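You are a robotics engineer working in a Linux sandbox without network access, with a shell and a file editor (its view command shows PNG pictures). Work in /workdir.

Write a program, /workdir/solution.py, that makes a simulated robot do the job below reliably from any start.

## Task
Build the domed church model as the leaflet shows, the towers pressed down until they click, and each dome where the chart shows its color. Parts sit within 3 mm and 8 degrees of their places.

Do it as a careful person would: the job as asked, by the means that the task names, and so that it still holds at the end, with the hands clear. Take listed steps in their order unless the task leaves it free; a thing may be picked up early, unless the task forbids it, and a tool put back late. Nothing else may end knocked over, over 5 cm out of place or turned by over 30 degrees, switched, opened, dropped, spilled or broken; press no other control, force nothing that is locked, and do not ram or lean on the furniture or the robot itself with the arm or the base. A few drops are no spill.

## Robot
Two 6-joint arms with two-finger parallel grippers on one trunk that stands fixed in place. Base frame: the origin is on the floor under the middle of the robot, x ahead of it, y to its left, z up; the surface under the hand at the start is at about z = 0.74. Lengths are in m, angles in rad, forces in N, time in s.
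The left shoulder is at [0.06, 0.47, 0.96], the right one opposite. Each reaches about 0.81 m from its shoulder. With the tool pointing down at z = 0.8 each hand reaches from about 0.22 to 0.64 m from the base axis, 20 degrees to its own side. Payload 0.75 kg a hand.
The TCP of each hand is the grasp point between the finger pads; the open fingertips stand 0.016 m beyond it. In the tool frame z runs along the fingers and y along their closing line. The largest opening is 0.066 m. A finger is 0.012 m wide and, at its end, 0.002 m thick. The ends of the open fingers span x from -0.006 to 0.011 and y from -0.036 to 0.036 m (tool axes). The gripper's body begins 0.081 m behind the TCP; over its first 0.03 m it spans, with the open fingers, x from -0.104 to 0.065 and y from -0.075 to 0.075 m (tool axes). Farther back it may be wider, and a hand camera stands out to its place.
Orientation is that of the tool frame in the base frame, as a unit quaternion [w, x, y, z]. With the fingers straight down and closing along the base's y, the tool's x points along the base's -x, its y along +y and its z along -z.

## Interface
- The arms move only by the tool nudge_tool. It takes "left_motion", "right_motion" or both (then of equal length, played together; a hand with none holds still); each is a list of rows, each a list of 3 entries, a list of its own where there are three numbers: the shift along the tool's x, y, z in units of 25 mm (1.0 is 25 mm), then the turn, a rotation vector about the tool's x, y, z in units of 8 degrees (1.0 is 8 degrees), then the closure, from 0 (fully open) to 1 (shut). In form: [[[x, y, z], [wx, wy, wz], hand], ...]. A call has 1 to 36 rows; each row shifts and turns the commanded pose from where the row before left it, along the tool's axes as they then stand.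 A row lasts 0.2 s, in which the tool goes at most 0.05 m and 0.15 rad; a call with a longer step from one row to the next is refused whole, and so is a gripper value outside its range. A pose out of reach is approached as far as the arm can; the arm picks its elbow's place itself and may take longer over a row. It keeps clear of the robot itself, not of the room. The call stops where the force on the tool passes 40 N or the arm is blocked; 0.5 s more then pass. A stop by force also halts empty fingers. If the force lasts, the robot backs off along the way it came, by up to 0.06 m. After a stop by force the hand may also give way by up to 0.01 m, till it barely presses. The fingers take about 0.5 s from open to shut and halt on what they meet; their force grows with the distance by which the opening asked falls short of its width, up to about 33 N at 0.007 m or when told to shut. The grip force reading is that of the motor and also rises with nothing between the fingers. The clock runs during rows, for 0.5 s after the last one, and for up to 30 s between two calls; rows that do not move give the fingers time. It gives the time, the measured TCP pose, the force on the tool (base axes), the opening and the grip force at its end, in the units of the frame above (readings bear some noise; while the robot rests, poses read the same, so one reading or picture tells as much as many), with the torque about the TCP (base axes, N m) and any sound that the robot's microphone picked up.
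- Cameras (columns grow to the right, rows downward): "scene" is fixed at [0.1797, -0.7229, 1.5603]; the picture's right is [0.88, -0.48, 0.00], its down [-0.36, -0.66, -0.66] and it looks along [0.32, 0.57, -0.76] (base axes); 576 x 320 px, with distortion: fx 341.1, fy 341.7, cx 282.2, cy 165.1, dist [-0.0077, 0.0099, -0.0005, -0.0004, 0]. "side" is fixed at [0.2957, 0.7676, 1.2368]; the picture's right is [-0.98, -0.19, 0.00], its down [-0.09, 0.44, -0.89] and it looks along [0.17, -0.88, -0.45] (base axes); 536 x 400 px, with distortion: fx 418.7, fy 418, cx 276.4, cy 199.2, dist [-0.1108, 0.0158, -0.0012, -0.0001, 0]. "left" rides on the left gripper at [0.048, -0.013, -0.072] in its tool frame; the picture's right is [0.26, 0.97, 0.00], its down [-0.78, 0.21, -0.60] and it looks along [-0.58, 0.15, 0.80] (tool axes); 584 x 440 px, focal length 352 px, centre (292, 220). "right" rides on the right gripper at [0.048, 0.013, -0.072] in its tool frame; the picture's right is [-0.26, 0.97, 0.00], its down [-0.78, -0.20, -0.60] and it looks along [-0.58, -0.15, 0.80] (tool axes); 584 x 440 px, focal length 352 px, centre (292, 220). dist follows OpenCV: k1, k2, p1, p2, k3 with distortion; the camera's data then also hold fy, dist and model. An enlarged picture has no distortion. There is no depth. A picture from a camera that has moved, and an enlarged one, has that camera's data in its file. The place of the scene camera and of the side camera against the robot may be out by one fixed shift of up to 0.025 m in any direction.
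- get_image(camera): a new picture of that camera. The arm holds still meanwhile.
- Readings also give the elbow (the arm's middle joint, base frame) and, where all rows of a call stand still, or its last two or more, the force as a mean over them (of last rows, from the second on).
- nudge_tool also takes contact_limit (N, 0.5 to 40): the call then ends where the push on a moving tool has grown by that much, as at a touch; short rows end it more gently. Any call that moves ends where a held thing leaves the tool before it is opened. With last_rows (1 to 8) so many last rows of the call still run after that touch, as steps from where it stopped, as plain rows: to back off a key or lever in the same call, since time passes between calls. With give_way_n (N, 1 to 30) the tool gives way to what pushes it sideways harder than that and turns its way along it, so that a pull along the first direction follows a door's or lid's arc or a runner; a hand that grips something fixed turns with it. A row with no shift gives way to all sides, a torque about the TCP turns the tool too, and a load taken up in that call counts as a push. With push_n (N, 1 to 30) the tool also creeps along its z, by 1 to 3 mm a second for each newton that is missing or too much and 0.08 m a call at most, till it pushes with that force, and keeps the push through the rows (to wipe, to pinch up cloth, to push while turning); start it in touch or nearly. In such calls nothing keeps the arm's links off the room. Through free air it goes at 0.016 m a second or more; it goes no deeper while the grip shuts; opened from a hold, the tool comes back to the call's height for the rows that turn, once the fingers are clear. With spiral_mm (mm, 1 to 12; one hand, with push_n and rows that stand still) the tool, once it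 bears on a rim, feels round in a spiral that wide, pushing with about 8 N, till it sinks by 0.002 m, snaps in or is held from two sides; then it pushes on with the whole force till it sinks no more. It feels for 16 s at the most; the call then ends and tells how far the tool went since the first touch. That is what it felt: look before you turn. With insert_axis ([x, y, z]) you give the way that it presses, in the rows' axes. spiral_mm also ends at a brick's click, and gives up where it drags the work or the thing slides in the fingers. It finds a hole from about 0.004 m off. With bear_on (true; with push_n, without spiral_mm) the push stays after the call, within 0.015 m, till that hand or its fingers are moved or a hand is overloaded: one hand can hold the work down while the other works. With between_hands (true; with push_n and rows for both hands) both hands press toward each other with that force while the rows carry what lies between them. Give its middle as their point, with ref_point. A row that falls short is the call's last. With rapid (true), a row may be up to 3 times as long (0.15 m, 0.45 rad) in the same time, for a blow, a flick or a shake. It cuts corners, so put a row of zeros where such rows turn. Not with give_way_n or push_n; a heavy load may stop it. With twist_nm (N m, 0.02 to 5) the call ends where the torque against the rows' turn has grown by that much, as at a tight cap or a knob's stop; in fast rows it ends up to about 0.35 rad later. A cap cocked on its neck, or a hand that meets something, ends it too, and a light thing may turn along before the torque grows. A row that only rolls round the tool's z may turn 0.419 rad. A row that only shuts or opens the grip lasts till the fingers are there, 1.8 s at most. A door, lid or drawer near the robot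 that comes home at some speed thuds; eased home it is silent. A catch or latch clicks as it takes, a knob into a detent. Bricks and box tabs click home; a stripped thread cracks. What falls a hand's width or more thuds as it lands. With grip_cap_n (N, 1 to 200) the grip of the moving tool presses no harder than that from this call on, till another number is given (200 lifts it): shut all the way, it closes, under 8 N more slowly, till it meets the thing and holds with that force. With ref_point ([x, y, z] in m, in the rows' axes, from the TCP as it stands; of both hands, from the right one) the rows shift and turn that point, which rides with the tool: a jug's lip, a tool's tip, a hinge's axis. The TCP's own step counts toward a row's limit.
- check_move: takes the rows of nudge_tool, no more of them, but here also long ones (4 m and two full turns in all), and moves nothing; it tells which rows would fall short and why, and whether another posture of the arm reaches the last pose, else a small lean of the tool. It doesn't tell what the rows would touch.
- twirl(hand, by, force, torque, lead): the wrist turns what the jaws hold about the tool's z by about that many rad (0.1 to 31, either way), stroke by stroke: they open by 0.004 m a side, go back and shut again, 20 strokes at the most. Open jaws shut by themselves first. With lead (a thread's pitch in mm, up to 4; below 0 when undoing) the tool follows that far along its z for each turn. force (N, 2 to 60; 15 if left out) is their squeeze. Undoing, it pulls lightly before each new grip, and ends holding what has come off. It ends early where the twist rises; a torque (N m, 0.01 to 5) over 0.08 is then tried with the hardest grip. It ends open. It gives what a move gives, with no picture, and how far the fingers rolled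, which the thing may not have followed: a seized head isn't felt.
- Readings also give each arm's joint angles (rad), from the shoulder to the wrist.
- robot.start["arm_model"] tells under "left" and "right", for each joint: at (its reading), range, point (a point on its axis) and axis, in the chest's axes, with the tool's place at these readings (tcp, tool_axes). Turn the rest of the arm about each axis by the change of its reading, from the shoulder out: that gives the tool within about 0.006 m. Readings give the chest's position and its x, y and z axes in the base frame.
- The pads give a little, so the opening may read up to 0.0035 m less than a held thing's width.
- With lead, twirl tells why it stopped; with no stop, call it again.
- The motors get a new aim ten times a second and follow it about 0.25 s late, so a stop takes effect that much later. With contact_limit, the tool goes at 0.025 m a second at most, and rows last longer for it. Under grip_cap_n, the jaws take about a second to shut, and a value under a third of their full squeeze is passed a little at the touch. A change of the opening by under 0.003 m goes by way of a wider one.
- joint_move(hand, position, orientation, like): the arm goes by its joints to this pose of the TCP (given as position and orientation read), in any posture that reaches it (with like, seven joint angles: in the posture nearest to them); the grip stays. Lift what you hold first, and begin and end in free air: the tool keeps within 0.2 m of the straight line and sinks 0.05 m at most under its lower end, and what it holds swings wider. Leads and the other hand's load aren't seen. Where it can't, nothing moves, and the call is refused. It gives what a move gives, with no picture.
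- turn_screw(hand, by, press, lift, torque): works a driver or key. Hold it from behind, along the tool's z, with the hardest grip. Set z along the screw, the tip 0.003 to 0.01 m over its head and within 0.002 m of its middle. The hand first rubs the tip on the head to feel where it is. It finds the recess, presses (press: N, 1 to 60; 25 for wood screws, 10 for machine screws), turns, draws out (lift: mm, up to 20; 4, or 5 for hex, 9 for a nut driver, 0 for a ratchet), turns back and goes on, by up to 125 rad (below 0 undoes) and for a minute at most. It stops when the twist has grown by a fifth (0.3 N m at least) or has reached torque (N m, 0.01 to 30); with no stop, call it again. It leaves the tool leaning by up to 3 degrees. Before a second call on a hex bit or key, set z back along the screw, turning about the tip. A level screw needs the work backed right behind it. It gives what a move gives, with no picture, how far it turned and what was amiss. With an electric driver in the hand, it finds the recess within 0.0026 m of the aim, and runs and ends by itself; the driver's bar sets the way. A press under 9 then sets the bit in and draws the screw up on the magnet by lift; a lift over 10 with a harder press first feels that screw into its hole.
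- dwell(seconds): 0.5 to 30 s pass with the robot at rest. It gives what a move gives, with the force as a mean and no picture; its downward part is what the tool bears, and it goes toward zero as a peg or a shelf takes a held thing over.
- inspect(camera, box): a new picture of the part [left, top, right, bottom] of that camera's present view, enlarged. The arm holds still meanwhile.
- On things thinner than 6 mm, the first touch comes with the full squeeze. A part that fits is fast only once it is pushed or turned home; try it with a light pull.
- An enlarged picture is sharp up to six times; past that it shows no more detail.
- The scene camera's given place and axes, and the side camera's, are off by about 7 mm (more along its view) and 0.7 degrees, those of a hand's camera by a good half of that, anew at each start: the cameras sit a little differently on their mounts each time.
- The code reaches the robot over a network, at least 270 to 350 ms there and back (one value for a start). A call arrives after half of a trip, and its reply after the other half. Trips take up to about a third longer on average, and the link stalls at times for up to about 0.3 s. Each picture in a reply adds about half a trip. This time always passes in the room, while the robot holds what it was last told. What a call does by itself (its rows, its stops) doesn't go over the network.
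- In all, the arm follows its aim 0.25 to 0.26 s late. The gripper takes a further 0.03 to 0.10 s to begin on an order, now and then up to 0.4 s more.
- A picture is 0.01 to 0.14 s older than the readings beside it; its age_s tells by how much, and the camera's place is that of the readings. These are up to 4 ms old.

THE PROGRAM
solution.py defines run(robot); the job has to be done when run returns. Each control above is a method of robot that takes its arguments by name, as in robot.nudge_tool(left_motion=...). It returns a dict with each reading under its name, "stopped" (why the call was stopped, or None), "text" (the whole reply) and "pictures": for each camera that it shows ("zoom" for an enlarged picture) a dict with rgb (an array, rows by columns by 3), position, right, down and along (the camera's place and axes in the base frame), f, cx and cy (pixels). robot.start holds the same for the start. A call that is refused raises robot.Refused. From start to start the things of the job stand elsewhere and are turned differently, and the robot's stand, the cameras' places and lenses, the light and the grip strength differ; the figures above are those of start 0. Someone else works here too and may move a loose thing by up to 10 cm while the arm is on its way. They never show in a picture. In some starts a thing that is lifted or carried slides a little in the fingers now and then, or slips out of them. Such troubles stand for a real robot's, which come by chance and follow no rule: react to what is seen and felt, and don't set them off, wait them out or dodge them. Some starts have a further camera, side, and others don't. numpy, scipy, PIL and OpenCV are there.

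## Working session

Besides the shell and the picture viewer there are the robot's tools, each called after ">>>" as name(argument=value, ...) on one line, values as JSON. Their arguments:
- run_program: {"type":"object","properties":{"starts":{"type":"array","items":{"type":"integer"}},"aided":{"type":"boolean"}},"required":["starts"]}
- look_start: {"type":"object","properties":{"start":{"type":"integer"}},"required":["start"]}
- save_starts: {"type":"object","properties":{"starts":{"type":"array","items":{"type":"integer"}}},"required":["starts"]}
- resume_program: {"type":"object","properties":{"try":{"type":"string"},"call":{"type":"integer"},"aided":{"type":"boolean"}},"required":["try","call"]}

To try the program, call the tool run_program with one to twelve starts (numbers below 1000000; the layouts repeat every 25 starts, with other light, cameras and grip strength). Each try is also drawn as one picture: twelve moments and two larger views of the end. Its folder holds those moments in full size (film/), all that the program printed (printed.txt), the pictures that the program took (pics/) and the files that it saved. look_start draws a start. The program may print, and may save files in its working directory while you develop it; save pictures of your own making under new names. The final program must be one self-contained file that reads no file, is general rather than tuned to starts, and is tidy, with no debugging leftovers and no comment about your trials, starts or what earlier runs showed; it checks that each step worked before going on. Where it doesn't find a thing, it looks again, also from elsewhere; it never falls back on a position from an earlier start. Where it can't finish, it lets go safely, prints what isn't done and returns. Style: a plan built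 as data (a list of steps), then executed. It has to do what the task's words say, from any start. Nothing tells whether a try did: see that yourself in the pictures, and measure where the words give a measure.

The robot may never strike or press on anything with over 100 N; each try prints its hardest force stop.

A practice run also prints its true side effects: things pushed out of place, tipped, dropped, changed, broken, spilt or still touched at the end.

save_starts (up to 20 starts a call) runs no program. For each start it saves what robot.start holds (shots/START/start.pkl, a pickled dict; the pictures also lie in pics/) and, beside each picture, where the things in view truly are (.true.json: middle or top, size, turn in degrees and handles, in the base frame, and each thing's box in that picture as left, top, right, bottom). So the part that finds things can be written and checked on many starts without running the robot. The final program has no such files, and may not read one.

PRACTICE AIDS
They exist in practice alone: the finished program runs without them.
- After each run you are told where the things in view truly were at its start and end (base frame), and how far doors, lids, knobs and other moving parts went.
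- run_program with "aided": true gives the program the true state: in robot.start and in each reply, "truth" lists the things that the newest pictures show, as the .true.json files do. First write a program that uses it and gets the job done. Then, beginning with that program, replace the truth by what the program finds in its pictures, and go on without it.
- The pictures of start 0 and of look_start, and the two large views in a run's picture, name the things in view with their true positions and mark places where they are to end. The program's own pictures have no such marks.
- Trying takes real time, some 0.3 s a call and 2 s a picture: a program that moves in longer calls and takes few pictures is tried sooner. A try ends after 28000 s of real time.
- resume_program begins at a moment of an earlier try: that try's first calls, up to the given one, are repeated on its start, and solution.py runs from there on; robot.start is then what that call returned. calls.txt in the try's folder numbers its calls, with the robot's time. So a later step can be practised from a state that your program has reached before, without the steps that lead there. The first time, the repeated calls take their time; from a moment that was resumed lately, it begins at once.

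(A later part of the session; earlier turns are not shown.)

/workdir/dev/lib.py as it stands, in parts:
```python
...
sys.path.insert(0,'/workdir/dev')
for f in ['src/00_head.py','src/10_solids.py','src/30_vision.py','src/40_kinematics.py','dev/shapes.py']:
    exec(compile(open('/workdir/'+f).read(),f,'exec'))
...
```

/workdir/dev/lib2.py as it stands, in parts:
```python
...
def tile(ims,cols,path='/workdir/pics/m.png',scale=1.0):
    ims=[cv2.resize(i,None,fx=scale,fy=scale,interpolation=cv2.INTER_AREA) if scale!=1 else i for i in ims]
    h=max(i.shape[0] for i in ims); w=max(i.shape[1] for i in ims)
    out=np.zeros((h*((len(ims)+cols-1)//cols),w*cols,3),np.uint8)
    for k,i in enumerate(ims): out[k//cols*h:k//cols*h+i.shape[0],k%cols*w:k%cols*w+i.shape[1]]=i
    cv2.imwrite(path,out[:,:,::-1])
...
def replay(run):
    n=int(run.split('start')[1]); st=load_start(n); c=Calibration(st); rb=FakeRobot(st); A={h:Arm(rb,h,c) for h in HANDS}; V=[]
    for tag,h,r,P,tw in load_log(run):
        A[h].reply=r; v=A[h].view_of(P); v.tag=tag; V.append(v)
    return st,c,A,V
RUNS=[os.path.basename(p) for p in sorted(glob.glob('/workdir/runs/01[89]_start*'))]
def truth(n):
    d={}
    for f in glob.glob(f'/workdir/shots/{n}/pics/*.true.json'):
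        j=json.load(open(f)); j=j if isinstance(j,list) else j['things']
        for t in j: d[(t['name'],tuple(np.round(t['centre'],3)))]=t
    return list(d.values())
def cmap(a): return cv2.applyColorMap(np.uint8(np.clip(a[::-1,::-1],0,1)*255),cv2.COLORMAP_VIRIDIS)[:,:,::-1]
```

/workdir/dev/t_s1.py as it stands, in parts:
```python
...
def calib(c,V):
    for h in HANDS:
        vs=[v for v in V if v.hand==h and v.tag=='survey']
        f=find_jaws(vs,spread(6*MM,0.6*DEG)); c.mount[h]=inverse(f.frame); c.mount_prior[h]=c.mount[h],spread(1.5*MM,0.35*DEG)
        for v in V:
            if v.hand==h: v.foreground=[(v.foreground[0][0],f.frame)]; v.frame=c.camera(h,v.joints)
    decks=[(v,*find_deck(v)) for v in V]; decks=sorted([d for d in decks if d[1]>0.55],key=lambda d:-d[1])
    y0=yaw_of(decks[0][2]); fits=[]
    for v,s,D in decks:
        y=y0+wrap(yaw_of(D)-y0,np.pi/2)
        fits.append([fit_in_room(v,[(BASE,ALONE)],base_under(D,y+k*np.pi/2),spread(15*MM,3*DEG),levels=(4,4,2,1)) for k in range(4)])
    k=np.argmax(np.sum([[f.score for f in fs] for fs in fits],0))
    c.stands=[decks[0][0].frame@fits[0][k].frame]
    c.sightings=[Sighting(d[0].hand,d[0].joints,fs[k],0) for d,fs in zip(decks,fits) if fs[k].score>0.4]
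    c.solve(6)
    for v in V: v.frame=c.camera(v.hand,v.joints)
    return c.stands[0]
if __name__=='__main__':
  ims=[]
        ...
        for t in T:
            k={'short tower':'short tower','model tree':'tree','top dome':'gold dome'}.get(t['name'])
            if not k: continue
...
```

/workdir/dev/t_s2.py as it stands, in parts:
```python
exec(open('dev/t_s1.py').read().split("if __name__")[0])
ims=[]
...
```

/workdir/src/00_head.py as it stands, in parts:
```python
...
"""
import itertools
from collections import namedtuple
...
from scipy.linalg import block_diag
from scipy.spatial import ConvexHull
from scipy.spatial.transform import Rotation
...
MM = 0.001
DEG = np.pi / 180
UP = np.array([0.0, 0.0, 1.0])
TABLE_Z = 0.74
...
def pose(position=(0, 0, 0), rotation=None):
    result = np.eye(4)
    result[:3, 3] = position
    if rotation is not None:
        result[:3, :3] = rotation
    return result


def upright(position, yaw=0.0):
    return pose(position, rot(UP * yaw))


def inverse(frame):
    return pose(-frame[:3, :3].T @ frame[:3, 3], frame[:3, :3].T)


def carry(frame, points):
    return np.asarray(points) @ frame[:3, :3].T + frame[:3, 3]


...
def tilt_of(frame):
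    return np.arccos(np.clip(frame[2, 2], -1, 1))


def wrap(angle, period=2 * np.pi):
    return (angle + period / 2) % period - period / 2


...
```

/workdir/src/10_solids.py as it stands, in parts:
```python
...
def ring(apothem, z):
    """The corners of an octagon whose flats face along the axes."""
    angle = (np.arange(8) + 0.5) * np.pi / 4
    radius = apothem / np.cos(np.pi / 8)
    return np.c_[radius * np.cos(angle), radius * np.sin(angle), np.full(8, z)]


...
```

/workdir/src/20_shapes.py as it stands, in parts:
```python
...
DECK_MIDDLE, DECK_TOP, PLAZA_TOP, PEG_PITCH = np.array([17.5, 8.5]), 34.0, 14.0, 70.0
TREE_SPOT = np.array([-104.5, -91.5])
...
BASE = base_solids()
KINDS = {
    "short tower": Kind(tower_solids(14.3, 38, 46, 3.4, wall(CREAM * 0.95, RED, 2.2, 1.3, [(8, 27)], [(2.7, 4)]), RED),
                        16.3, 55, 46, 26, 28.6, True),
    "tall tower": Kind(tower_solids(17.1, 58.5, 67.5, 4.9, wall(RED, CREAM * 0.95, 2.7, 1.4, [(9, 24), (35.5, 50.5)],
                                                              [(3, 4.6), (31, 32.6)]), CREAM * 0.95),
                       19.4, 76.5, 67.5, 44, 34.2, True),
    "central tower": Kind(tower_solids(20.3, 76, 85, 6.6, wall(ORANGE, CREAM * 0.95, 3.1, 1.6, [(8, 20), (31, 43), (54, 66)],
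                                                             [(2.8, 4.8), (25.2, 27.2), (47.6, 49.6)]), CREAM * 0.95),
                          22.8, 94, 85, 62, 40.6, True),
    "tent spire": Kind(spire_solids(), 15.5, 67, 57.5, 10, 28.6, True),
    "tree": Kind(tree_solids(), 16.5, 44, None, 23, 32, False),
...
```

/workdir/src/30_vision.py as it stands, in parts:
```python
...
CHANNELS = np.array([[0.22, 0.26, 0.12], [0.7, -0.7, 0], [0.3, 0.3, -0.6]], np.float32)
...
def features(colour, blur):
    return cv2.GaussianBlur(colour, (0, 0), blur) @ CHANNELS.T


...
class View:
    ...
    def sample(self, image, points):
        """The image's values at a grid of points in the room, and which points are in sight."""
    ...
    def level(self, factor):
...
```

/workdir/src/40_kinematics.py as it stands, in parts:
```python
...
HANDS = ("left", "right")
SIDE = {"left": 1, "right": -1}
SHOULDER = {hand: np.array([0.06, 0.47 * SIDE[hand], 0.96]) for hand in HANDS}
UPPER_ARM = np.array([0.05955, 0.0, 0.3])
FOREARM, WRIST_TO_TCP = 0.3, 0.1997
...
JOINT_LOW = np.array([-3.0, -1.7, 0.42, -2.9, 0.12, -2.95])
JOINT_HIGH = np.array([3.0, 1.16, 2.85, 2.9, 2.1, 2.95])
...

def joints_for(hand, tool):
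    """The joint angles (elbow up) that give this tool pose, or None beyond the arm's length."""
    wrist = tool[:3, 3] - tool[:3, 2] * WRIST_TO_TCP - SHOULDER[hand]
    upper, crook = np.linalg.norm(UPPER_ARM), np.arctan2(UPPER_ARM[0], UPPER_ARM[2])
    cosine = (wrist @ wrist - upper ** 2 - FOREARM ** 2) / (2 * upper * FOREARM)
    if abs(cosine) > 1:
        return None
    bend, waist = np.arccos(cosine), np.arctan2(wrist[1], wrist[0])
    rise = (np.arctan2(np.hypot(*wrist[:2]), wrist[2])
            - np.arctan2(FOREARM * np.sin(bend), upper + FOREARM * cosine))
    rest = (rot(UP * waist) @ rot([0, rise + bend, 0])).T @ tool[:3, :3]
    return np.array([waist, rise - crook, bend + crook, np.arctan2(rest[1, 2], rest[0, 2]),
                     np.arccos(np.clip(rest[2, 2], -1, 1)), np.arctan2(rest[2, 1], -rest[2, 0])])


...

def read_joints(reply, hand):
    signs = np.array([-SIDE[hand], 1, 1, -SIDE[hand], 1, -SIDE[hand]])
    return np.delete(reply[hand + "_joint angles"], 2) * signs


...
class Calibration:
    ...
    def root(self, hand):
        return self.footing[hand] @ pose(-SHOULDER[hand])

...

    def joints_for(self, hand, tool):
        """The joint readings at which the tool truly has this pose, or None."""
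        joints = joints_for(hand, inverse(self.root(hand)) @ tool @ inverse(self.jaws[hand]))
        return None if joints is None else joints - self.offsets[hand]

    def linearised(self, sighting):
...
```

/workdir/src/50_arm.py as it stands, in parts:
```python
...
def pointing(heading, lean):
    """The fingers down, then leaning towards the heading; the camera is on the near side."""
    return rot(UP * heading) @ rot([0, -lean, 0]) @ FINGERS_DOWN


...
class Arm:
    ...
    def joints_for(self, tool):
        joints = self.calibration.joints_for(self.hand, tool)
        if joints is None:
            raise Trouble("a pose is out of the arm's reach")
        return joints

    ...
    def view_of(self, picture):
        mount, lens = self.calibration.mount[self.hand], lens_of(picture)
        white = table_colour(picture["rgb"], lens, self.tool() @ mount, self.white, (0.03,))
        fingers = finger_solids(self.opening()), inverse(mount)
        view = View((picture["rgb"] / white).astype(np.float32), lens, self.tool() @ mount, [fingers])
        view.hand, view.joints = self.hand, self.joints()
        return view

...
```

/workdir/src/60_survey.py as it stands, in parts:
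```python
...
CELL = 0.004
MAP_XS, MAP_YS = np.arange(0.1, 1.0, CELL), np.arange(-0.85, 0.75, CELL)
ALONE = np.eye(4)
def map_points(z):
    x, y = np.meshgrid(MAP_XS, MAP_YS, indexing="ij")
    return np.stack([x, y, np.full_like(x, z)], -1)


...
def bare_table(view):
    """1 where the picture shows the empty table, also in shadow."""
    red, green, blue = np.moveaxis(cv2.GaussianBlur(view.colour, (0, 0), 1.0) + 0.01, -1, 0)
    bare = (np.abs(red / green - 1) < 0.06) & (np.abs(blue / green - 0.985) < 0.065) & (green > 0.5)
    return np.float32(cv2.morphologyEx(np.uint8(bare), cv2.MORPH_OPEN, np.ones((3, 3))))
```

View /workdir/pics/m.png

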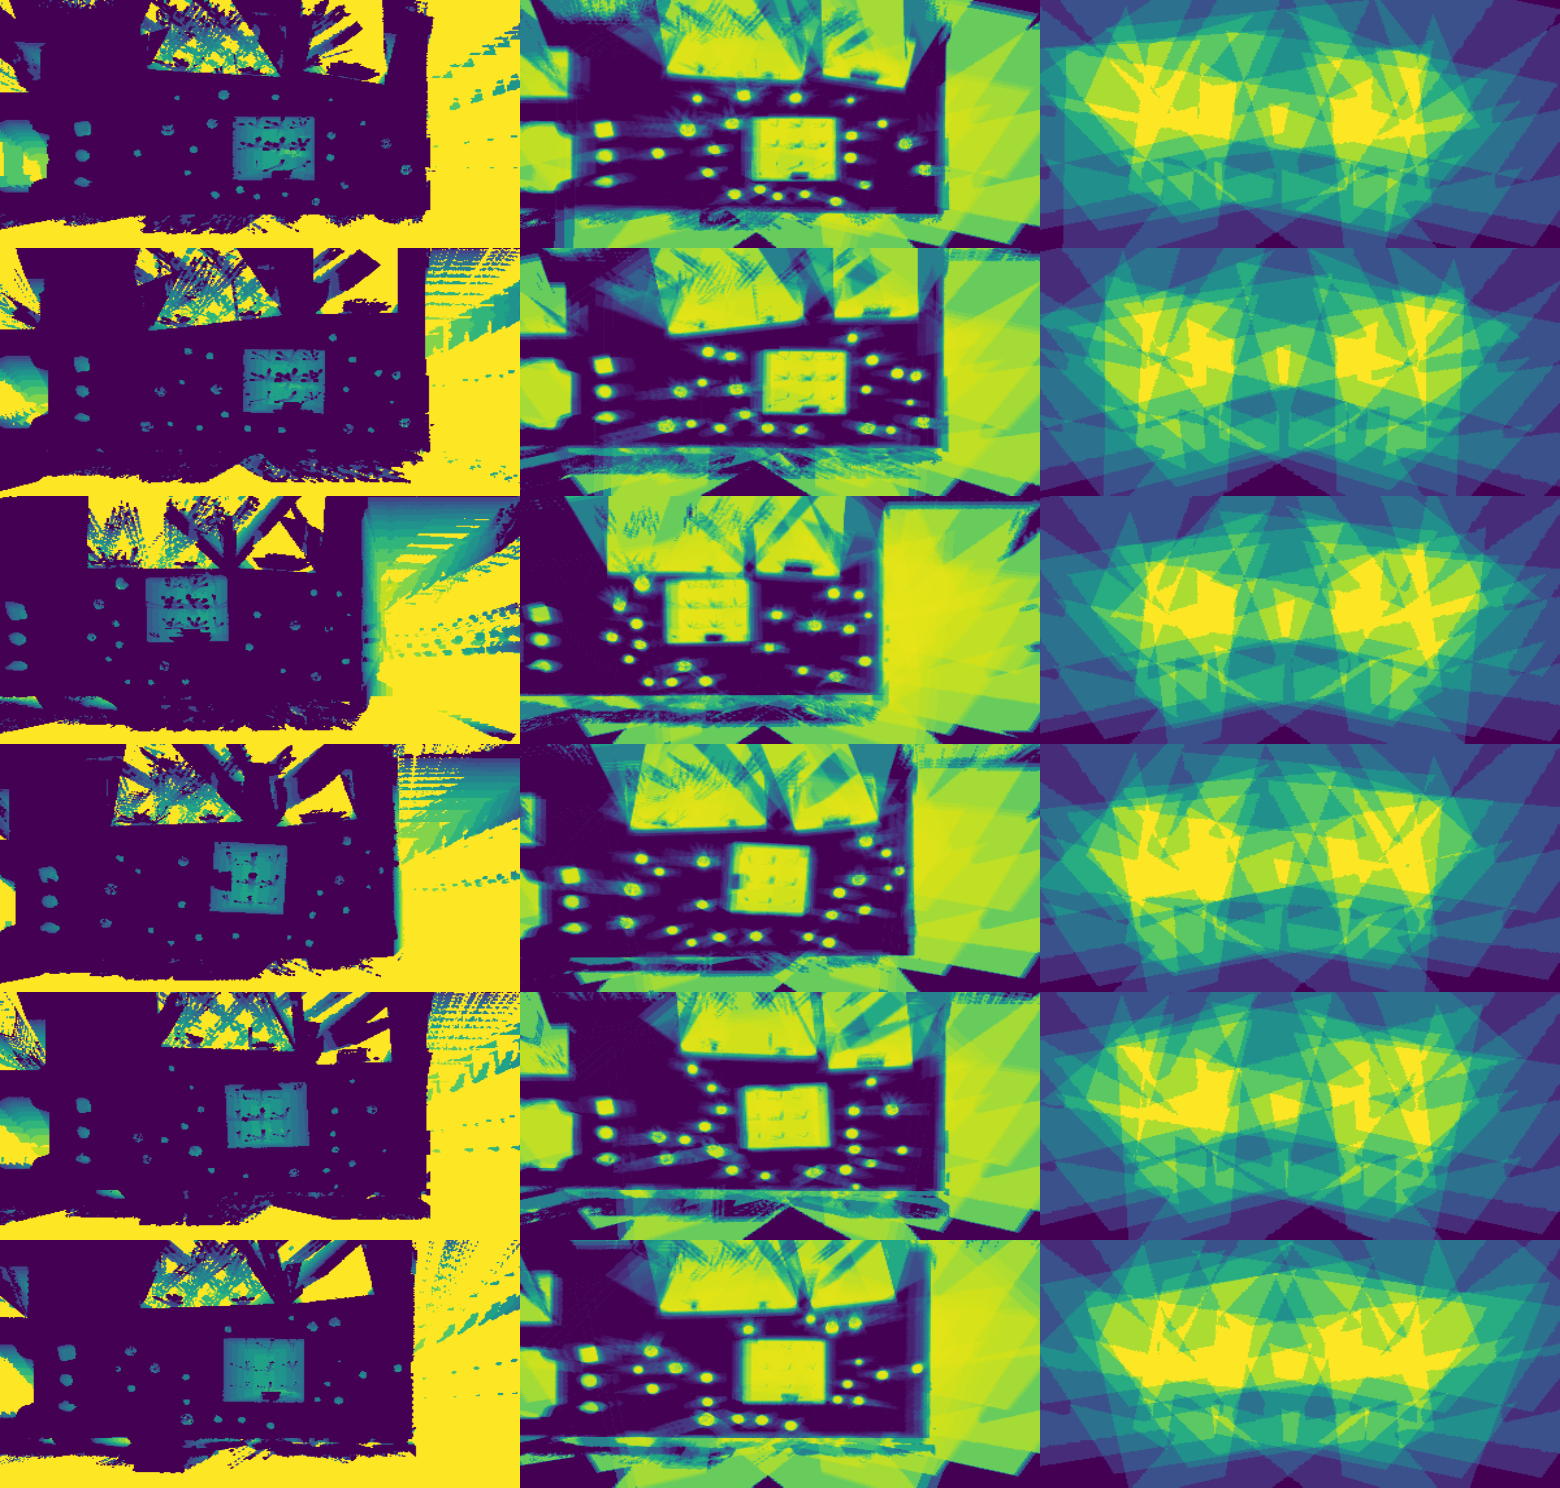

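```bash
cd /workdir; cat >> src/60_survey.py <<'E'


def occupancy(views, heights):
    """The share of the views that see something other than the table through each cell."""
    shares = []
    for z in heights:
        points = map_points(TABLE_Z + z)
        samples = [view.sample(view.bare, points) for view in views]
        shares.append(sum((1 - bare) * seen for bare, seen in samples)
                      / (sum(seen * 1.0 for _, seen in samples) + 0.3))
    return np.float32(np.mean(shares, 0))


def over_base(base, points, margin):
    return (np.abs(carry(inverse(base), points)[..., :2]) < np.array([127.5, 116.5]) * MM + margin).all(-1)


def small_things(views, base):
    """The spots on the table at which something of a part's size stands."""
    filled = occupancy(views, (0.014, 0.022, 0.03))
    bulk = cv2.morphologyEx(filled, cv2.MORPH_OPEN, np.ones((15, 15)))
    bumps = cv2.GaussianBlur(filled - bulk, (0, 0), 2.2)
    points = map_points(TABLE_Z)
    peaks = ((bumps == cv2.dilate(bumps, np.ones((11, 11)))) & (bumps > 0.25)
             & (cv2.GaussianBlur(filled, (0, 0), 1) > 0.62)
             & ~over_base(base, points, 0.012) & (np.abs(points[..., 0] - 0.5) < 0.28))
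    return points[peaks]


def in_sight(view, spot, height):
    return view.sample(view.bare, spot + np.array([[[0, 0, 0], [0, 0, height]]]))[1].all()


def unlikeness(view, kind, frame):
    """How much of the kind's look the picture fails to show at this pose: 0 is a perfect match."""
    factor = 2 if (inverse(view.frame) @ frame)[2, 3] > 0.2 else 4
    sketch = view.sketch(factor, [(kind.solids, inverse(view.frame) @ frame)], [], 6)
    if sketch is None:
        return np.nan
    lens, low, drawing = sketch
    seen = view.level(factor)[1][low[1]:low[1] + lens.size[1], low[0]:low[0] + lens.size[0]]
    seen, drawn = cv2.GaussianBlur(seen, (0, 0), 0.9), features(drawing.colour, 1.2)
    near = cv2.dilate(np.uint8(drawing.owner == 0), np.ones((5, 5))) * (drawing.owner < 1)
    mask = near[2:-2, 2:-2, None] * np.float32([0.6, 1, 1])
    misfit = cv2.matchTemplate(seen, drawn[2:-2, 2:-2], cv2.TM_SQDIFF, mask=mask).min()
    return misfit / (((drawn - CHANNELS.sum(1))[2:-2, 2:-2] * mask) ** 2).sum()
E
cat > dev/t_s3.py <<'E'
exec(open('dev/t_s1.py').read().split("if __name__")[0])
from scipy.optimize import linear_sum_assignment
names=list(KINDS); slots=[k for k in names for _ in range(4 if k in('short tower','tall tower') else 1)]
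out={}
for run in RUNS[:10]:
    n=int(run.split('start')[1]); st,c,A,V=replay(run); V=[v for v in V if v.tag=='survey']; B=calib(c,V); t0=time.time()
    for v in V: v.bare=bare_table(v)
    S=small_things(V,B); C=np.full((len(S),len(names)),3.0)
    for i,s in enumerate(S):
        vs=sorted([v for v in V if in_sight(v,s,0.06)],key=lambda v:np.linalg.norm(v.frame[:3,3]-s))[:5]
        if vs: C[i]=[np.nanmedian([unlikeness(v,KINDS[k],pose(s)) for v in vs]) for k in names]
    C=np.nan_to_num(C,nan=3); M=C[:,[names.index(k) for k in slots]]; r,q=linear_sum_assignment(np.log(M))
    T=truth(n); txt=[]
    for i,j in zip(r,q):
        t=min(T,key=lambda t:np.linalg.norm(t['centre'][:2]-S[i,:2])); tn=t['name'] if np.linalg.norm(t['centre'][:2]-S[i,:2])<0.025 else 'none'
        k=slots[j]; exp={'short tower':'short tower','tree':'model tree','gold dome':'top dome','tent spire':'tent spire','tall tower':'none','central tower':'none'}.get(k) or ('small dome' if KINDS[k].height==52 else 'large dome')
        txt.append('%s%s %.2f/%.2f'%('' if exp==tn else '!!',k[:4],M[i,j],np.delete(C[i],names.index(k)).min()))
    print(run,len(S),'%.1fs'%(time.time()-t0),' '.join(sorted(txt)),'| rest',[(names[C[i].argmin()][:4],C[i].min().round(2)) for i in range(len(S)) if i not in r and C[i].min()<0.6])
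    out[run]=[(slots[j],S[i]) for i,j in zip(r,q)]
pickle.dump(out,open('dev/assign.pkl','wb'))
E
python dev/t_s3.py 2>&1 | sed 's/np.float64//g'
```

```text
018_start0 24 2.8s blue 0.16/0.68 cent 0.14/0.44 gold 0.10/0.31 gree 0.17/0.63 oran 0.08/0.29 pink 0.16/0.43 purp 0.10/0.57 red  0.13/0.29 shor 0.16/0.49 shor 0.21/0.53 shor 0.24/0.39 shor 0.32/0.53 tall 0.12/0.34 tall 0.13/0.38 tall 0.17/0.34 tall 0.17/0.36 teal 0.09/0.53 tent 0.09/0.33 tree 0.07/0.46 yell 0.05/0.32 | rest [('pink', (0.52)), ('blue', (0.36))]
018_start1 32 3.5s blue 0.17/0.64 cent 0.20/0.49 gold 0.08/0.36 gree 0.20/0.62 oran 0.06/0.25 pink 0.15/0.48 purp 0.11/0.57 red  0.18/0.29 shor 0.17/0.44 shor 0.18/0.53 shor 0.21/0.48 shor 0.34/0.41 tall 0.17/0.36 tall 0.17/0.40 tall 0.18/0.37 tall 0.19/0.38 teal 0.08/0.52 tent 0.09/0.19 tree 0.06/0.43 yell 0.06/0.27 | rest [('tree', (0.56)), ('tree', (0.44)), ('tree', (0.55)), ('tree', (0.5)), ('tree', (0.48)), ('tree', (0.47)), ('pink', (0.53)), ('blue', (0.34))]
019_start15 32 3.5s blue 0.17/0.67 cent 0.14/0.40 gold 0.16/0.41 gree 0.19/0.62 oran 0.08/0.28 pink 0.17/0.42 purp 0.11/0.56 red  0.14/0.30 shor 0.17/0.49 shor 0.19/0.46 shor 0.21/0.43 shor 0.21/0.56 tall 0.13/0.32 tall 0.14/0.34 tall 0.15/0.37 tall 0.20/0.39 teal 0.08/0.53 tent 0.12/0.31 tree 0.09/0.53 yell 0.07/0.20 | rest [('tree', (0.55)), ('tree', (0.47)), ('tree', (0.59)), ('tree', (0.55)), ('tree', (0.42)), ('pink', (0.51)), ('blue', (0.3))]
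019_start18 27 3.0s blue 0.19/0.59 cent 0.22/0.47 gold 0.14/0.44 gree 0.15/0.62 oran 0.08/0.29 pink 0.23/0.43 purp 0.11/0.57 red  0.18/0.31 shor 0.16/0.47 shor 0.18/0.41 shor 0.18/0.46 shor 0.21/0.55 tall 0.13/0.34 tall 0.14/0.38 tall 0.15/0.32 tall 0.16/0.32 teal 0.08/0.56 tent 0.12/0.39 tree 0.05/0.45 yell 0.07/0.22 | rest [('oran', (0.36)), ('red ', (0.57)), ('blue', (0.25)), ('oran', (0.36))]
019_start2 34 3.7s blue 0.17/0.64 cent 0.23/0.49 gold 0.17/0.49 gree 0.15/0.68 oran 0.07/0.28 pink 0.19/0.48 purp 0.09/0.55 red  0.21/0.26 shor 0.18/0.48 shor 0.19/0.41 shor 0.19/0.44 shor 0.20/0.42 tall 0.17/0.33 tall 0.18/0.41 tall 0.19/0.33 tall 0.19/0.36 teal 0.10/0.48 tent 0.09/0.30 tree 0.06/0.45 yell 0.10/0.19 | rest [('tree', (0.43)), ('tree', (0.45)), ('tree', (0.47)), ('tree', (0.49)), ('tree', (0.52)), ('tree', (0.47)), ('tree', (0.44)), ('tree', (0.45)), ('tree', (0.42)), ('pink', (0.57)), ('blue', (0.3)), ('oran', (0.55))]
019_start24 34 3.7s blue 0.13/0.60 cent 0.13/0.44 gold 0.08/0.36 gree 0.16/0.67 oran 0.08/0.29 pink 0.34/0.54 purp 0.09/0.59 red  0.18/0.32 shor 0.16/0.49 shor 0.17/0.41 shor 0.21/0.50 shor 0.22/0.55 tall 0.11/0.34 tall 0.13/0.28 tall 0.13/0.29 tall 0.18/0.33 teal 0.09/0.52 tent 0.08/0.32 tree 0.09/0.48 yell 0.11/0.23 | rest [('tree', (0.59)), ('tree', (0.57)), ('tree', (0.52)), ('tree', (0.51)), ('tree', (0.51)), ('tree', (0.57)), ('tree', (0.57)), ('tree', (0.47)), ('tree', (0.5)), ('tree', (0.49)), ('pink', (0.59)), ('blue', (0.26)), ('oran', (0.58))]
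019_start4 29 3.1s blue 0.18/0.62 cent 0.24/0.45 gold 0.17/0.40 gree 0.18/0.59 oran 0.07/0.26 pink 0.21/0.53 purp 0.12/0.52 red  0.20/0.34 shor 0.14/0.48 shor 0.15/0.49 shor 0.17/0.50 shor 0.18/0.45 tall 0.17/0.41 tall 0.18/0.42 tall 0.19/0.34 tall 0.20/0.33 teal 0.13/0.53 tent 0.11/0.25 tree 0.06/0.45 yell 0.05/0.31 | rest [('tree', (0.54)), ('tree', (0.49)), ('tree', (0.45)), ('pink', (0.54)), ('oran', (0.38)), ('blue', (0.32)), ('oran', (0.38))]
019_start5 30 3.2s blue 0.15/0.62 cent 0.13/0.45 gold 0.13/0.42 gree 0.11/0.72 oran 0.10/0.31 pink 0.21/0.48 purp 0.08/0.57 red  0.18/0.34 shor 0.14/0.47 shor 0.19/0.50 shor 0.22/0.49 shor 0.22/0.49 tall 0.10/0.35 tall 0.12/0.29 tall 0.14/0.35 tall 0.19/0.38 teal 0.07/0.59 tent 0.07/0.19 tree 0.07/0.51 yell 0.08/0.20 | rest [('tree', (0.48)), ('tree', (0.51)), ('tree', (0.47)), ('tree', (0.45)), ('oran', (0.39)), ('pink', (0.52)), ('blue', (0.34)), ('oran', (0.48)), ('oran', (0.39))]
019_start7 31 3.3s blue 0.16/0.63 cent 0.14/0.40 gold 0.09/0.37 gree 0.14/0.64 oran 0.08/0.27 pink 0.14/0.45 purp 0.06/0.55 red  0.14/0.31 shor 0.14/0.50 shor 0.18/0.44 shor 0.19/0.48 shor 0.41/0.44 tall 0.12/0.29 tall 0.13/0.30 tall 0.16/0.35 tall 0.22/0.41 teal 0.07/0.52 tent 0.09/0.33 tree 0.06/0.49 yell 0.04/0.23 | rest [('tree', (0.47)), ('tree', (0.47)), ('tree', (0.49)), ('tree', (0.47)), ('tree', (0.45)), ('oran', (0.37)), ('pink', (0.5)), ('blue', (0.3)), ('oran', (0.38))]
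019_start9 33 3.5s blue 0.14/0.64 cent 0.17/0.41 gold 0.08/0.31 gree 0.15/0.58 oran 0.06/0.25 pink 0.15/0.43 purp 0.12/0.54 red  0.12/0.29 shor 0.15/0.40 shor 0.17/0.50 shor 0.18/0.49 shor 0.18/0.53 tall 0.13/0.29 tall 0.13/0.30 tall 0.15/0.43 tall 0.18/0.37 teal 0.09/0.53 tent 0.10/0.34 tree 0.08/0.52 yell 0.07/0.28 | rest [('tree', (0.57)), ('tree', (0.6)), ('tree', (0.55)), ('tree', (0.56)), ('tree', (0.51)), ('tree', (0.49)), ('oran', (0.37)), ('pink', (0.5)), ('blue', (0.31)), ('oran', (0.36))]
```

```bash
cd /workdir; python - <<'E'
s=open('src/40_kinematics.py').read()
a=s.index('def joints_for(hand, tool):'); b=s.index('def read_joints')
s=s[:a]+'''def joints_for(hand, tools):
    """The joint angles (elbow up) for tool poses; not numbers beyond the arm's length."""
    x, y, z = (tools[..., :3, 3] - tools[..., :3, 2] * WRIST_TO_TCP - SHOULDER[hand]).T
    upper, crook = np.linalg.norm(UPPER_ARM), np.arctan2(UPPER_ARM[0], UPPER_ARM[2])
    cosine = (x * x + y * y + z * z - upper ** 2 - FOREARM ** 2) / (2 * upper * FOREARM)
    bend, waist = np.arccos(np.where(np.abs(cosine) < 1, cosine, np.nan)), np.arctan2(y, x)
    rise = np.arctan2(np.hypot(x, y), z) - np.arctan2(FOREARM * np.sin(bend), upper + FOREARM * cosine)
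    axes = np.stack([arm_direction(waist, rise + bend + np.pi / 2),
                     arm_direction(waist + np.pi / 2, 0 * waist + np.pi / 2),
                     arm_direction(waist, rise + bend)], -2)
    rest = axes @ tools[..., :3, :3]
    return np.stack([waist, rise - crook, bend + crook, np.arctan2(rest[..., 1, 2], rest[..., 0, 2]),
                     np.arccos(np.clip(rest[..., 2, 2], -1, 1)),
                     np.arctan2(rest[..., 2, 1], -rest[..., 2, 0])], -1)


def arm_direction(waist, pitch):
    return np.stack([np.cos(waist) * np.sin(pitch), np.sin(waist) * np.sin(pitch), np.cos(pitch)], -1)


def leeway(joints):
    """How far the joints are from their limits (rad); negative out of reach."""
    return np.nan_to_num(np.minimum(joints - JOINT_LOW, JOINT_HIGH - joints), nan=-1).min(-1)


'''+s[b:]
s=s.replace('''        """The joint readings at which the tool truly has this pose, or None."""
        joints = joints_for(hand, inverse(self.root(hand)) @ tool @ inverse(self.jaws[hand]))
        return None if joints is None else joints - self.offsets[hand]
''','''        """The joint readings at which the tool truly has these poses."""
        tools = inverse(self.root(hand)) @ tools @ inverse(self.jaws[hand])
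        return joints_for(hand, tools) - self.offsets[hand]
''').replace("def joints_for(self, hand, tool):","def joints_for(self, hand, tools):")
open('src/40_kinematics.py','w').write(s)
s=open('src/50_arm.py').read()
s=s.replace("        if joints is None:\n","        if leeway(joints) < -0.06:\n")
s=s.replace("        view.hand, view.joints = self.hand, self.joints()\n","        view.hand, view.joints, view.bare = self.hand, self.joints(), bare_table(view)\n")
open('src/50_arm.py','w').write(s)
E
cat > src/65_scene.py <<'E'
# ---------------------------------------------------------------------------
# The plan, and what stands where
# ---------------------------------------------------------------------------

Step = namedtuple("Step", "kind site peg")  # the site in the base's axes, and its peg's height (mm)


def on_deck(kind, column, row, *below):
    """Columns run from left to right and rows from the steps to the back, as on the chart."""
    x, y = DECK_MIDDLE + PEG_PITCH * np.array([column, row])
    return Step(kind, (x, y, DECK_TOP + sum(KINDS[name].seat for name in below)), 9 if below else 12)


# The leaflet's stages; the order within a stage is free.
PLAN = [
    [on_deck("short tower", column, row) for column, row in ((-1, -1), (1, -1), (-1, 1), (1, 1))],
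    [on_deck("tall tower", column, row) for column, row in ((0, -1), (-1, 0), (1, 0), (0, 1))],
    [on_deck("central tower", 0, 0)],
    [on_deck("purple dome", -1, -1, "short tower"), on_deck("pink dome", 1, -1, "short tower"),
     on_deck("yellow dome", -1, 1, "short tower"), on_deck("teal dome", 1, 1, "short tower")],
    [on_deck("orange dome", 0, -1, "tall tower"), on_deck("green dome", -1, 0, "tall tower"),
     on_deck("blue dome", 1, 0, "tall tower"), on_deck("red dome", 0, 1, "tall tower")],
    [on_deck("tent spire", 0, 0, "central tower")],
    [Step("tree", (*TREE_SPOT, PLAZA_TOP), 12), on_deck("gold dome", 0, 0, "central tower", "tent spire")],
]
STEPS = [step for stage in PLAN for step in stage]

Part = namedtuple("Part", "kind frame")


def site_in_base(step):
    return upright(np.array(step.site) * MM, np.pi / 8)


class Scene(namedtuple("Scene", "base built loose clutter easel_foot")):
    """The base's pose, the steps done, the loose parts, and what else is on the table."""

    def site(self, step):
        return self.base @ site_in_base(step)

    def model(self):
        return [(BASE, ALONE)] + [(KINDS[step.kind].solids, site_in_base(step)) for step in self.built]

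    def things(self):
        return ([(solids, self.base @ place) for solids, place in self.model()]
                + [(KINDS[part.kind].solids, part.frame) for part in self.loose])

    def without(self, part):
        return self._replace(loose=tuple(other for other in self.loose if other is not part))

    def with_part(self, part):
        return self._replace(loose=self.loose + (part,))

    def with_steps(self, steps):
        return self._replace(built=self.built + tuple(steps))

    def columns(self):
        """Upright cylinders (x, y, top, radius) that hold everything but the base and the easels."""
        columns = [(x, y, TABLE_Z + 0.055, 0.028) for x, y, _ in self.clutter]
        columns += [(*self.site(step)[:3, 3] + UP * step.peg * MM, 0.008)
                    for step in STEPS if step.peg == 12 and step not in self.built]
        for name, frame in list(self.loose) + [(step.kind, self.site(step)) for step in self.built]:
            kind, tilt = KINDS[name], tilt_of(frame)
            shoulder = kind.seat or kind.height - 12
            levels = [(shoulder, kind.radius), (kind.height, 6)]
            if tilt > 10 * DEG:
                levels += [(shoulder * share, kind.radius) for share in (0, 0.33, 0.67)]
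            columns += [(*carry(frame, UP * z * MM) + UP * radius * MM * np.sin(tilt), radius * MM)
                        for z, radius in levels]
        return np.array(columns)

    def distance(self, points):
        """How far points are from everything on the table (m)."""
        x, y, z = np.moveaxis(np.float32(points), -1, 0)
        foot = self.easel_foot[np.clip((y - MAP_YS[0]) / CELL, 0, len(MAP_YS) - 1).astype(int)]
        nearest = np.minimum(z - TABLE_Z, np.maximum(0.9 * (foot - x) + 0.38 * (z - TABLE_Z), z - 1.02))
        within = carry(inverse(self.base), points)
        for middle, half, top in ((0, (127.5, 116.5), PLAZA_TOP), (DECK_MIDDLE, 97, DECK_TOP),
                                  ((DECK_MIDDLE[0], -100), (26, 12), 31)):
            beside = (np.abs(within[..., :2] / MM - middle) - half).max(-1) * MM
            nearest = np.minimum(nearest, np.maximum(beside, within[..., 2] - top * MM))
        for cx, cy, top, radius in self.columns():
            low = (z < top + 0.03) & (np.abs(x - cx) < 0.055)
            beside = np.hypot(x[low] - cx, y[low] - cy) - radius
            nearest[low] = np.minimum(nearest[low], np.maximum(beside, z[low] - top))
        return nearest
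E
cat > src/70_moves.py <<'E'
# ---------------------------------------------------------------------------
# Choosing grips and ways
# ---------------------------------------------------------------------------

LEANS = np.arange(-20, 56, 5) * DEG
FINGER_ROOM = 0.014  # how much wider than a part the fingers open

Hold = namedtuple("Hold", "hand take put cost")  # take, put: the tool's pose in the part's axes


def lattice(xs, ys, zs):
    return list(itertools.product(*(np.linspace(low, high, int((high - low) / 19) + 2)
                                    for low, high in (xs, ys, zs))))


def hand_spheres(hand, opening):
    """Spheres (x, y, z, radius) in the tool's axes that outline the hand."""
    body = (lattice((-20, 18), (-75, 75), (-95, -77)) + lattice((-38, 25), (-33, 33), (-125, -107))
            + lattice((-120, -66), (-22, 22), (-113, -95))
            + lattice((41, 65), np.array([-12, 12]) - 15 * SIDE[hand], (-94, -70)))
    edges = [solid.corners[:4] * (1 - share) + solid.corners[4:] * share
             for solid in finger_solids(opening) for share in (0, 0.1, 0.2, 0.35, 0.5, 0.65, 0.8, 1, 1.1)]
    fingers = np.vstack([np.vstack([corners, corners[1::2].mean(0)]) for corners in edges])
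    wrist = [(0, 0, z, 42) for z in (-160, -190, -220)]
    return np.vstack([np.c_[body, np.full(len(body), 4)], np.c_[fingers, np.zeros(len(fingers))], wrist]) * MM


def part_spheres(kind, held):
    """Spheres in the tool's axes that outline a part held at this pose."""
    points = [np.vstack([ring(kind.radius * 0.8, z), UP * z]) for z in np.linspace(0, kind.height * 0.7, 3)]
    return np.c_[carry(held, np.vstack(points) * MM), np.full(27, 0.002)]


def clearance(scene, tools, joints, spheres):
    """For each tool pose, the least distance of the hand and the forearm from the scene."""
    points = spheres[:, :3] @ tools[:, :3, :3].swapaxes(1, 2) + tools[:, None, :3, 3]
    back = -arm_direction(joints[:, 0], joints[:, 1] + joints[:, 2])
    wrist = tools[:, :3, 3] - tools[:, :3, 2] * WRIST_TO_TCP
    forearm = wrist[:, None] + back[:, None] * np.arange(0.03, 0.25, 0.03)[:, None]
    radii = np.r_[spheres[:, 3], np.full(forearm.shape[1], 0.036)]
    return (scene.distance(np.concatenate([points, forearm], 1)) - radii).min(1)


def grip_opening(kind):
    return kind.grip_width * MM + FINGER_ROOM


def grip(kind, heading, lean):
    """The tool's pose in the part's axes."""
    rotation = pointing(heading, lean)
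    pad = np.array([3, 0, 14 if kind.sided else 10]) * MM
    return pose(UP * kind.grip_height * MM - rotation @ pad, rotation)


@functools.cache
def grips(name):
    kind = KINDS[name]
    headings = np.arange(0, 360, 45 if kind.sided else 15) * DEG
    return np.array([[grip(kind, heading, lean) for heading in headings] for lean in LEANS])


class Planner:
    def __init__(self, calibration):
        self.calibration = calibration

    def options(self, scene, name, frame, fitting=False):
        """For each hand and lean, the best grip on a part at this pose, and its cost."""
        choices, costs = grips(name), []
        tools = (frame @ choices).reshape(-1, 4, 4)
        above = tools + np.outer(np.r_[UP * (0.03 if fitting else 0.012), 0], [0, 0, 0, 1])
        lean = np.arccos(np.clip(-tools[:, 2, 2], -1, 1))
        for hand in HANDS:
            joints = self.calibration.joints_for(hand, tools)
            room = np.minimum(leeway(joints), leeway(self.calibration.joints_for(hand, above)))
            good = np.flatnonzero((room > 0) & (np.abs(tools[:, 2, 1]) < 0.3))
            gap = clearance(scene, tools[good], joints[good], hand_spheres(hand, grip_opening(KINDS[name])))
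            askew = wrap(np.arctan2(-tools[good, 0, 1], tools[good, 1, 1]) - joints[good, 0])
            cost = np.full(len(tools), np.inf)
            cost[good] = ((lean[good] / ((32 if fitting else 60) * DEG)) ** 2 + 0.15 * askew ** 2
                          + 0.5 * np.exp(-room[good] / 0.08) + 0.15 * (tools[good, 2, 0] < -0.01)
                          + np.where(gap > 0.002, 4 * np.exp(-gap / 0.004), np.inf))
            costs.append(cost.reshape(choices.shape[:2]))
        costs = np.array(costs)
        return choices[np.arange(len(LEANS)), costs.argmin(2)], costs.min(2)

    @staticmethod
    def join(taking, putting):
        """The best hold that serves both for taking a part and for putting it down."""
        total = taking[1] + putting[1]
        best = np.unravel_index(total.argmin(), total.shape)
        return Hold(HANDS[best[0]], taking[0][best], putting[0][best], total[best])
E
sed -i 's/^import itertools/import functools\nimport itertools/' src/00_head.py
cat >> src/60_survey.py <<'E'


def easel_foot(views, base):
    """For each row of the map, the x at which an easel begins."""
    points = map_points(TABLE_Z)
    filled = np.uint8((occupancy(views, (0.002,)) > 0.55) & ~over_base(base, points, 0.008))
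    bulky = cv2.morphologyEx(filled, cv2.MORPH_OPEN, np.ones((16, 16))) > 0
    next_table = filled[(MAP_XS > 0.33) & (MAP_XS < 0.6)].mean(0) > 0.85
    foot = np.where(bulky & ~next_table & (points[..., 0] > 0.6), points[..., 0], 1.0).min(0)
    return minimum_filter1d(foot, 9)
E
sed -i 's/^from scipy.spatial import ConvexHull/from scipy.ndimage import minimum_filter1d\nfrom scipy.optimize import linear_sum_assignment\nfrom scipy.spatial import ConvexHull/' src/00_head.py
cat > dev/t_p1.py <<'E'
exec(open('dev/t_s1.py').read().split("if __name__")[0])
AS=pickle.load(open('dev/assign.pkl','rb')); out={}; ims=[]
for run in RUNS[:10]:
    st,c,A,V=replay(run); V=[v for v in V if v.tag=='survey']; B=calib(c,V)
    S=small_things(V,B); parts=tuple(Part(k,upright(s,np.random.rand())) for k,s in AS[run])
    cl=[s for s in S if min(np.linalg.norm(s-p.frame[:3,3]) for p in parts)>0.01]
    sc=Scene(B,(),parts,cl,easel_foot(V,B)); out[run]=(tuple(sc[:2])+(tuple(tuple(p) for p in parts),)+tuple(sc[3:]),c.__dict__|{'sightings':[]})
    o=cmap(occupancy(V,(0.002,))).copy(); d=sc.distance(map_points(TABLE_Z+0.012))[::-1,::-1]<0.0; e=cv2.Canny(np.uint8(d)*255,50,100)>0; o[e]=(255,0,0); ims.append(o)
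pickle.dump(out,open('dev/scenes.pkl','wb')); tile([cv2.resize(i,None,fx=1.3,fy=1.3) for i in ims[:9]],3)
E
python dev/t_p1.py
```

```text
(no output)
```

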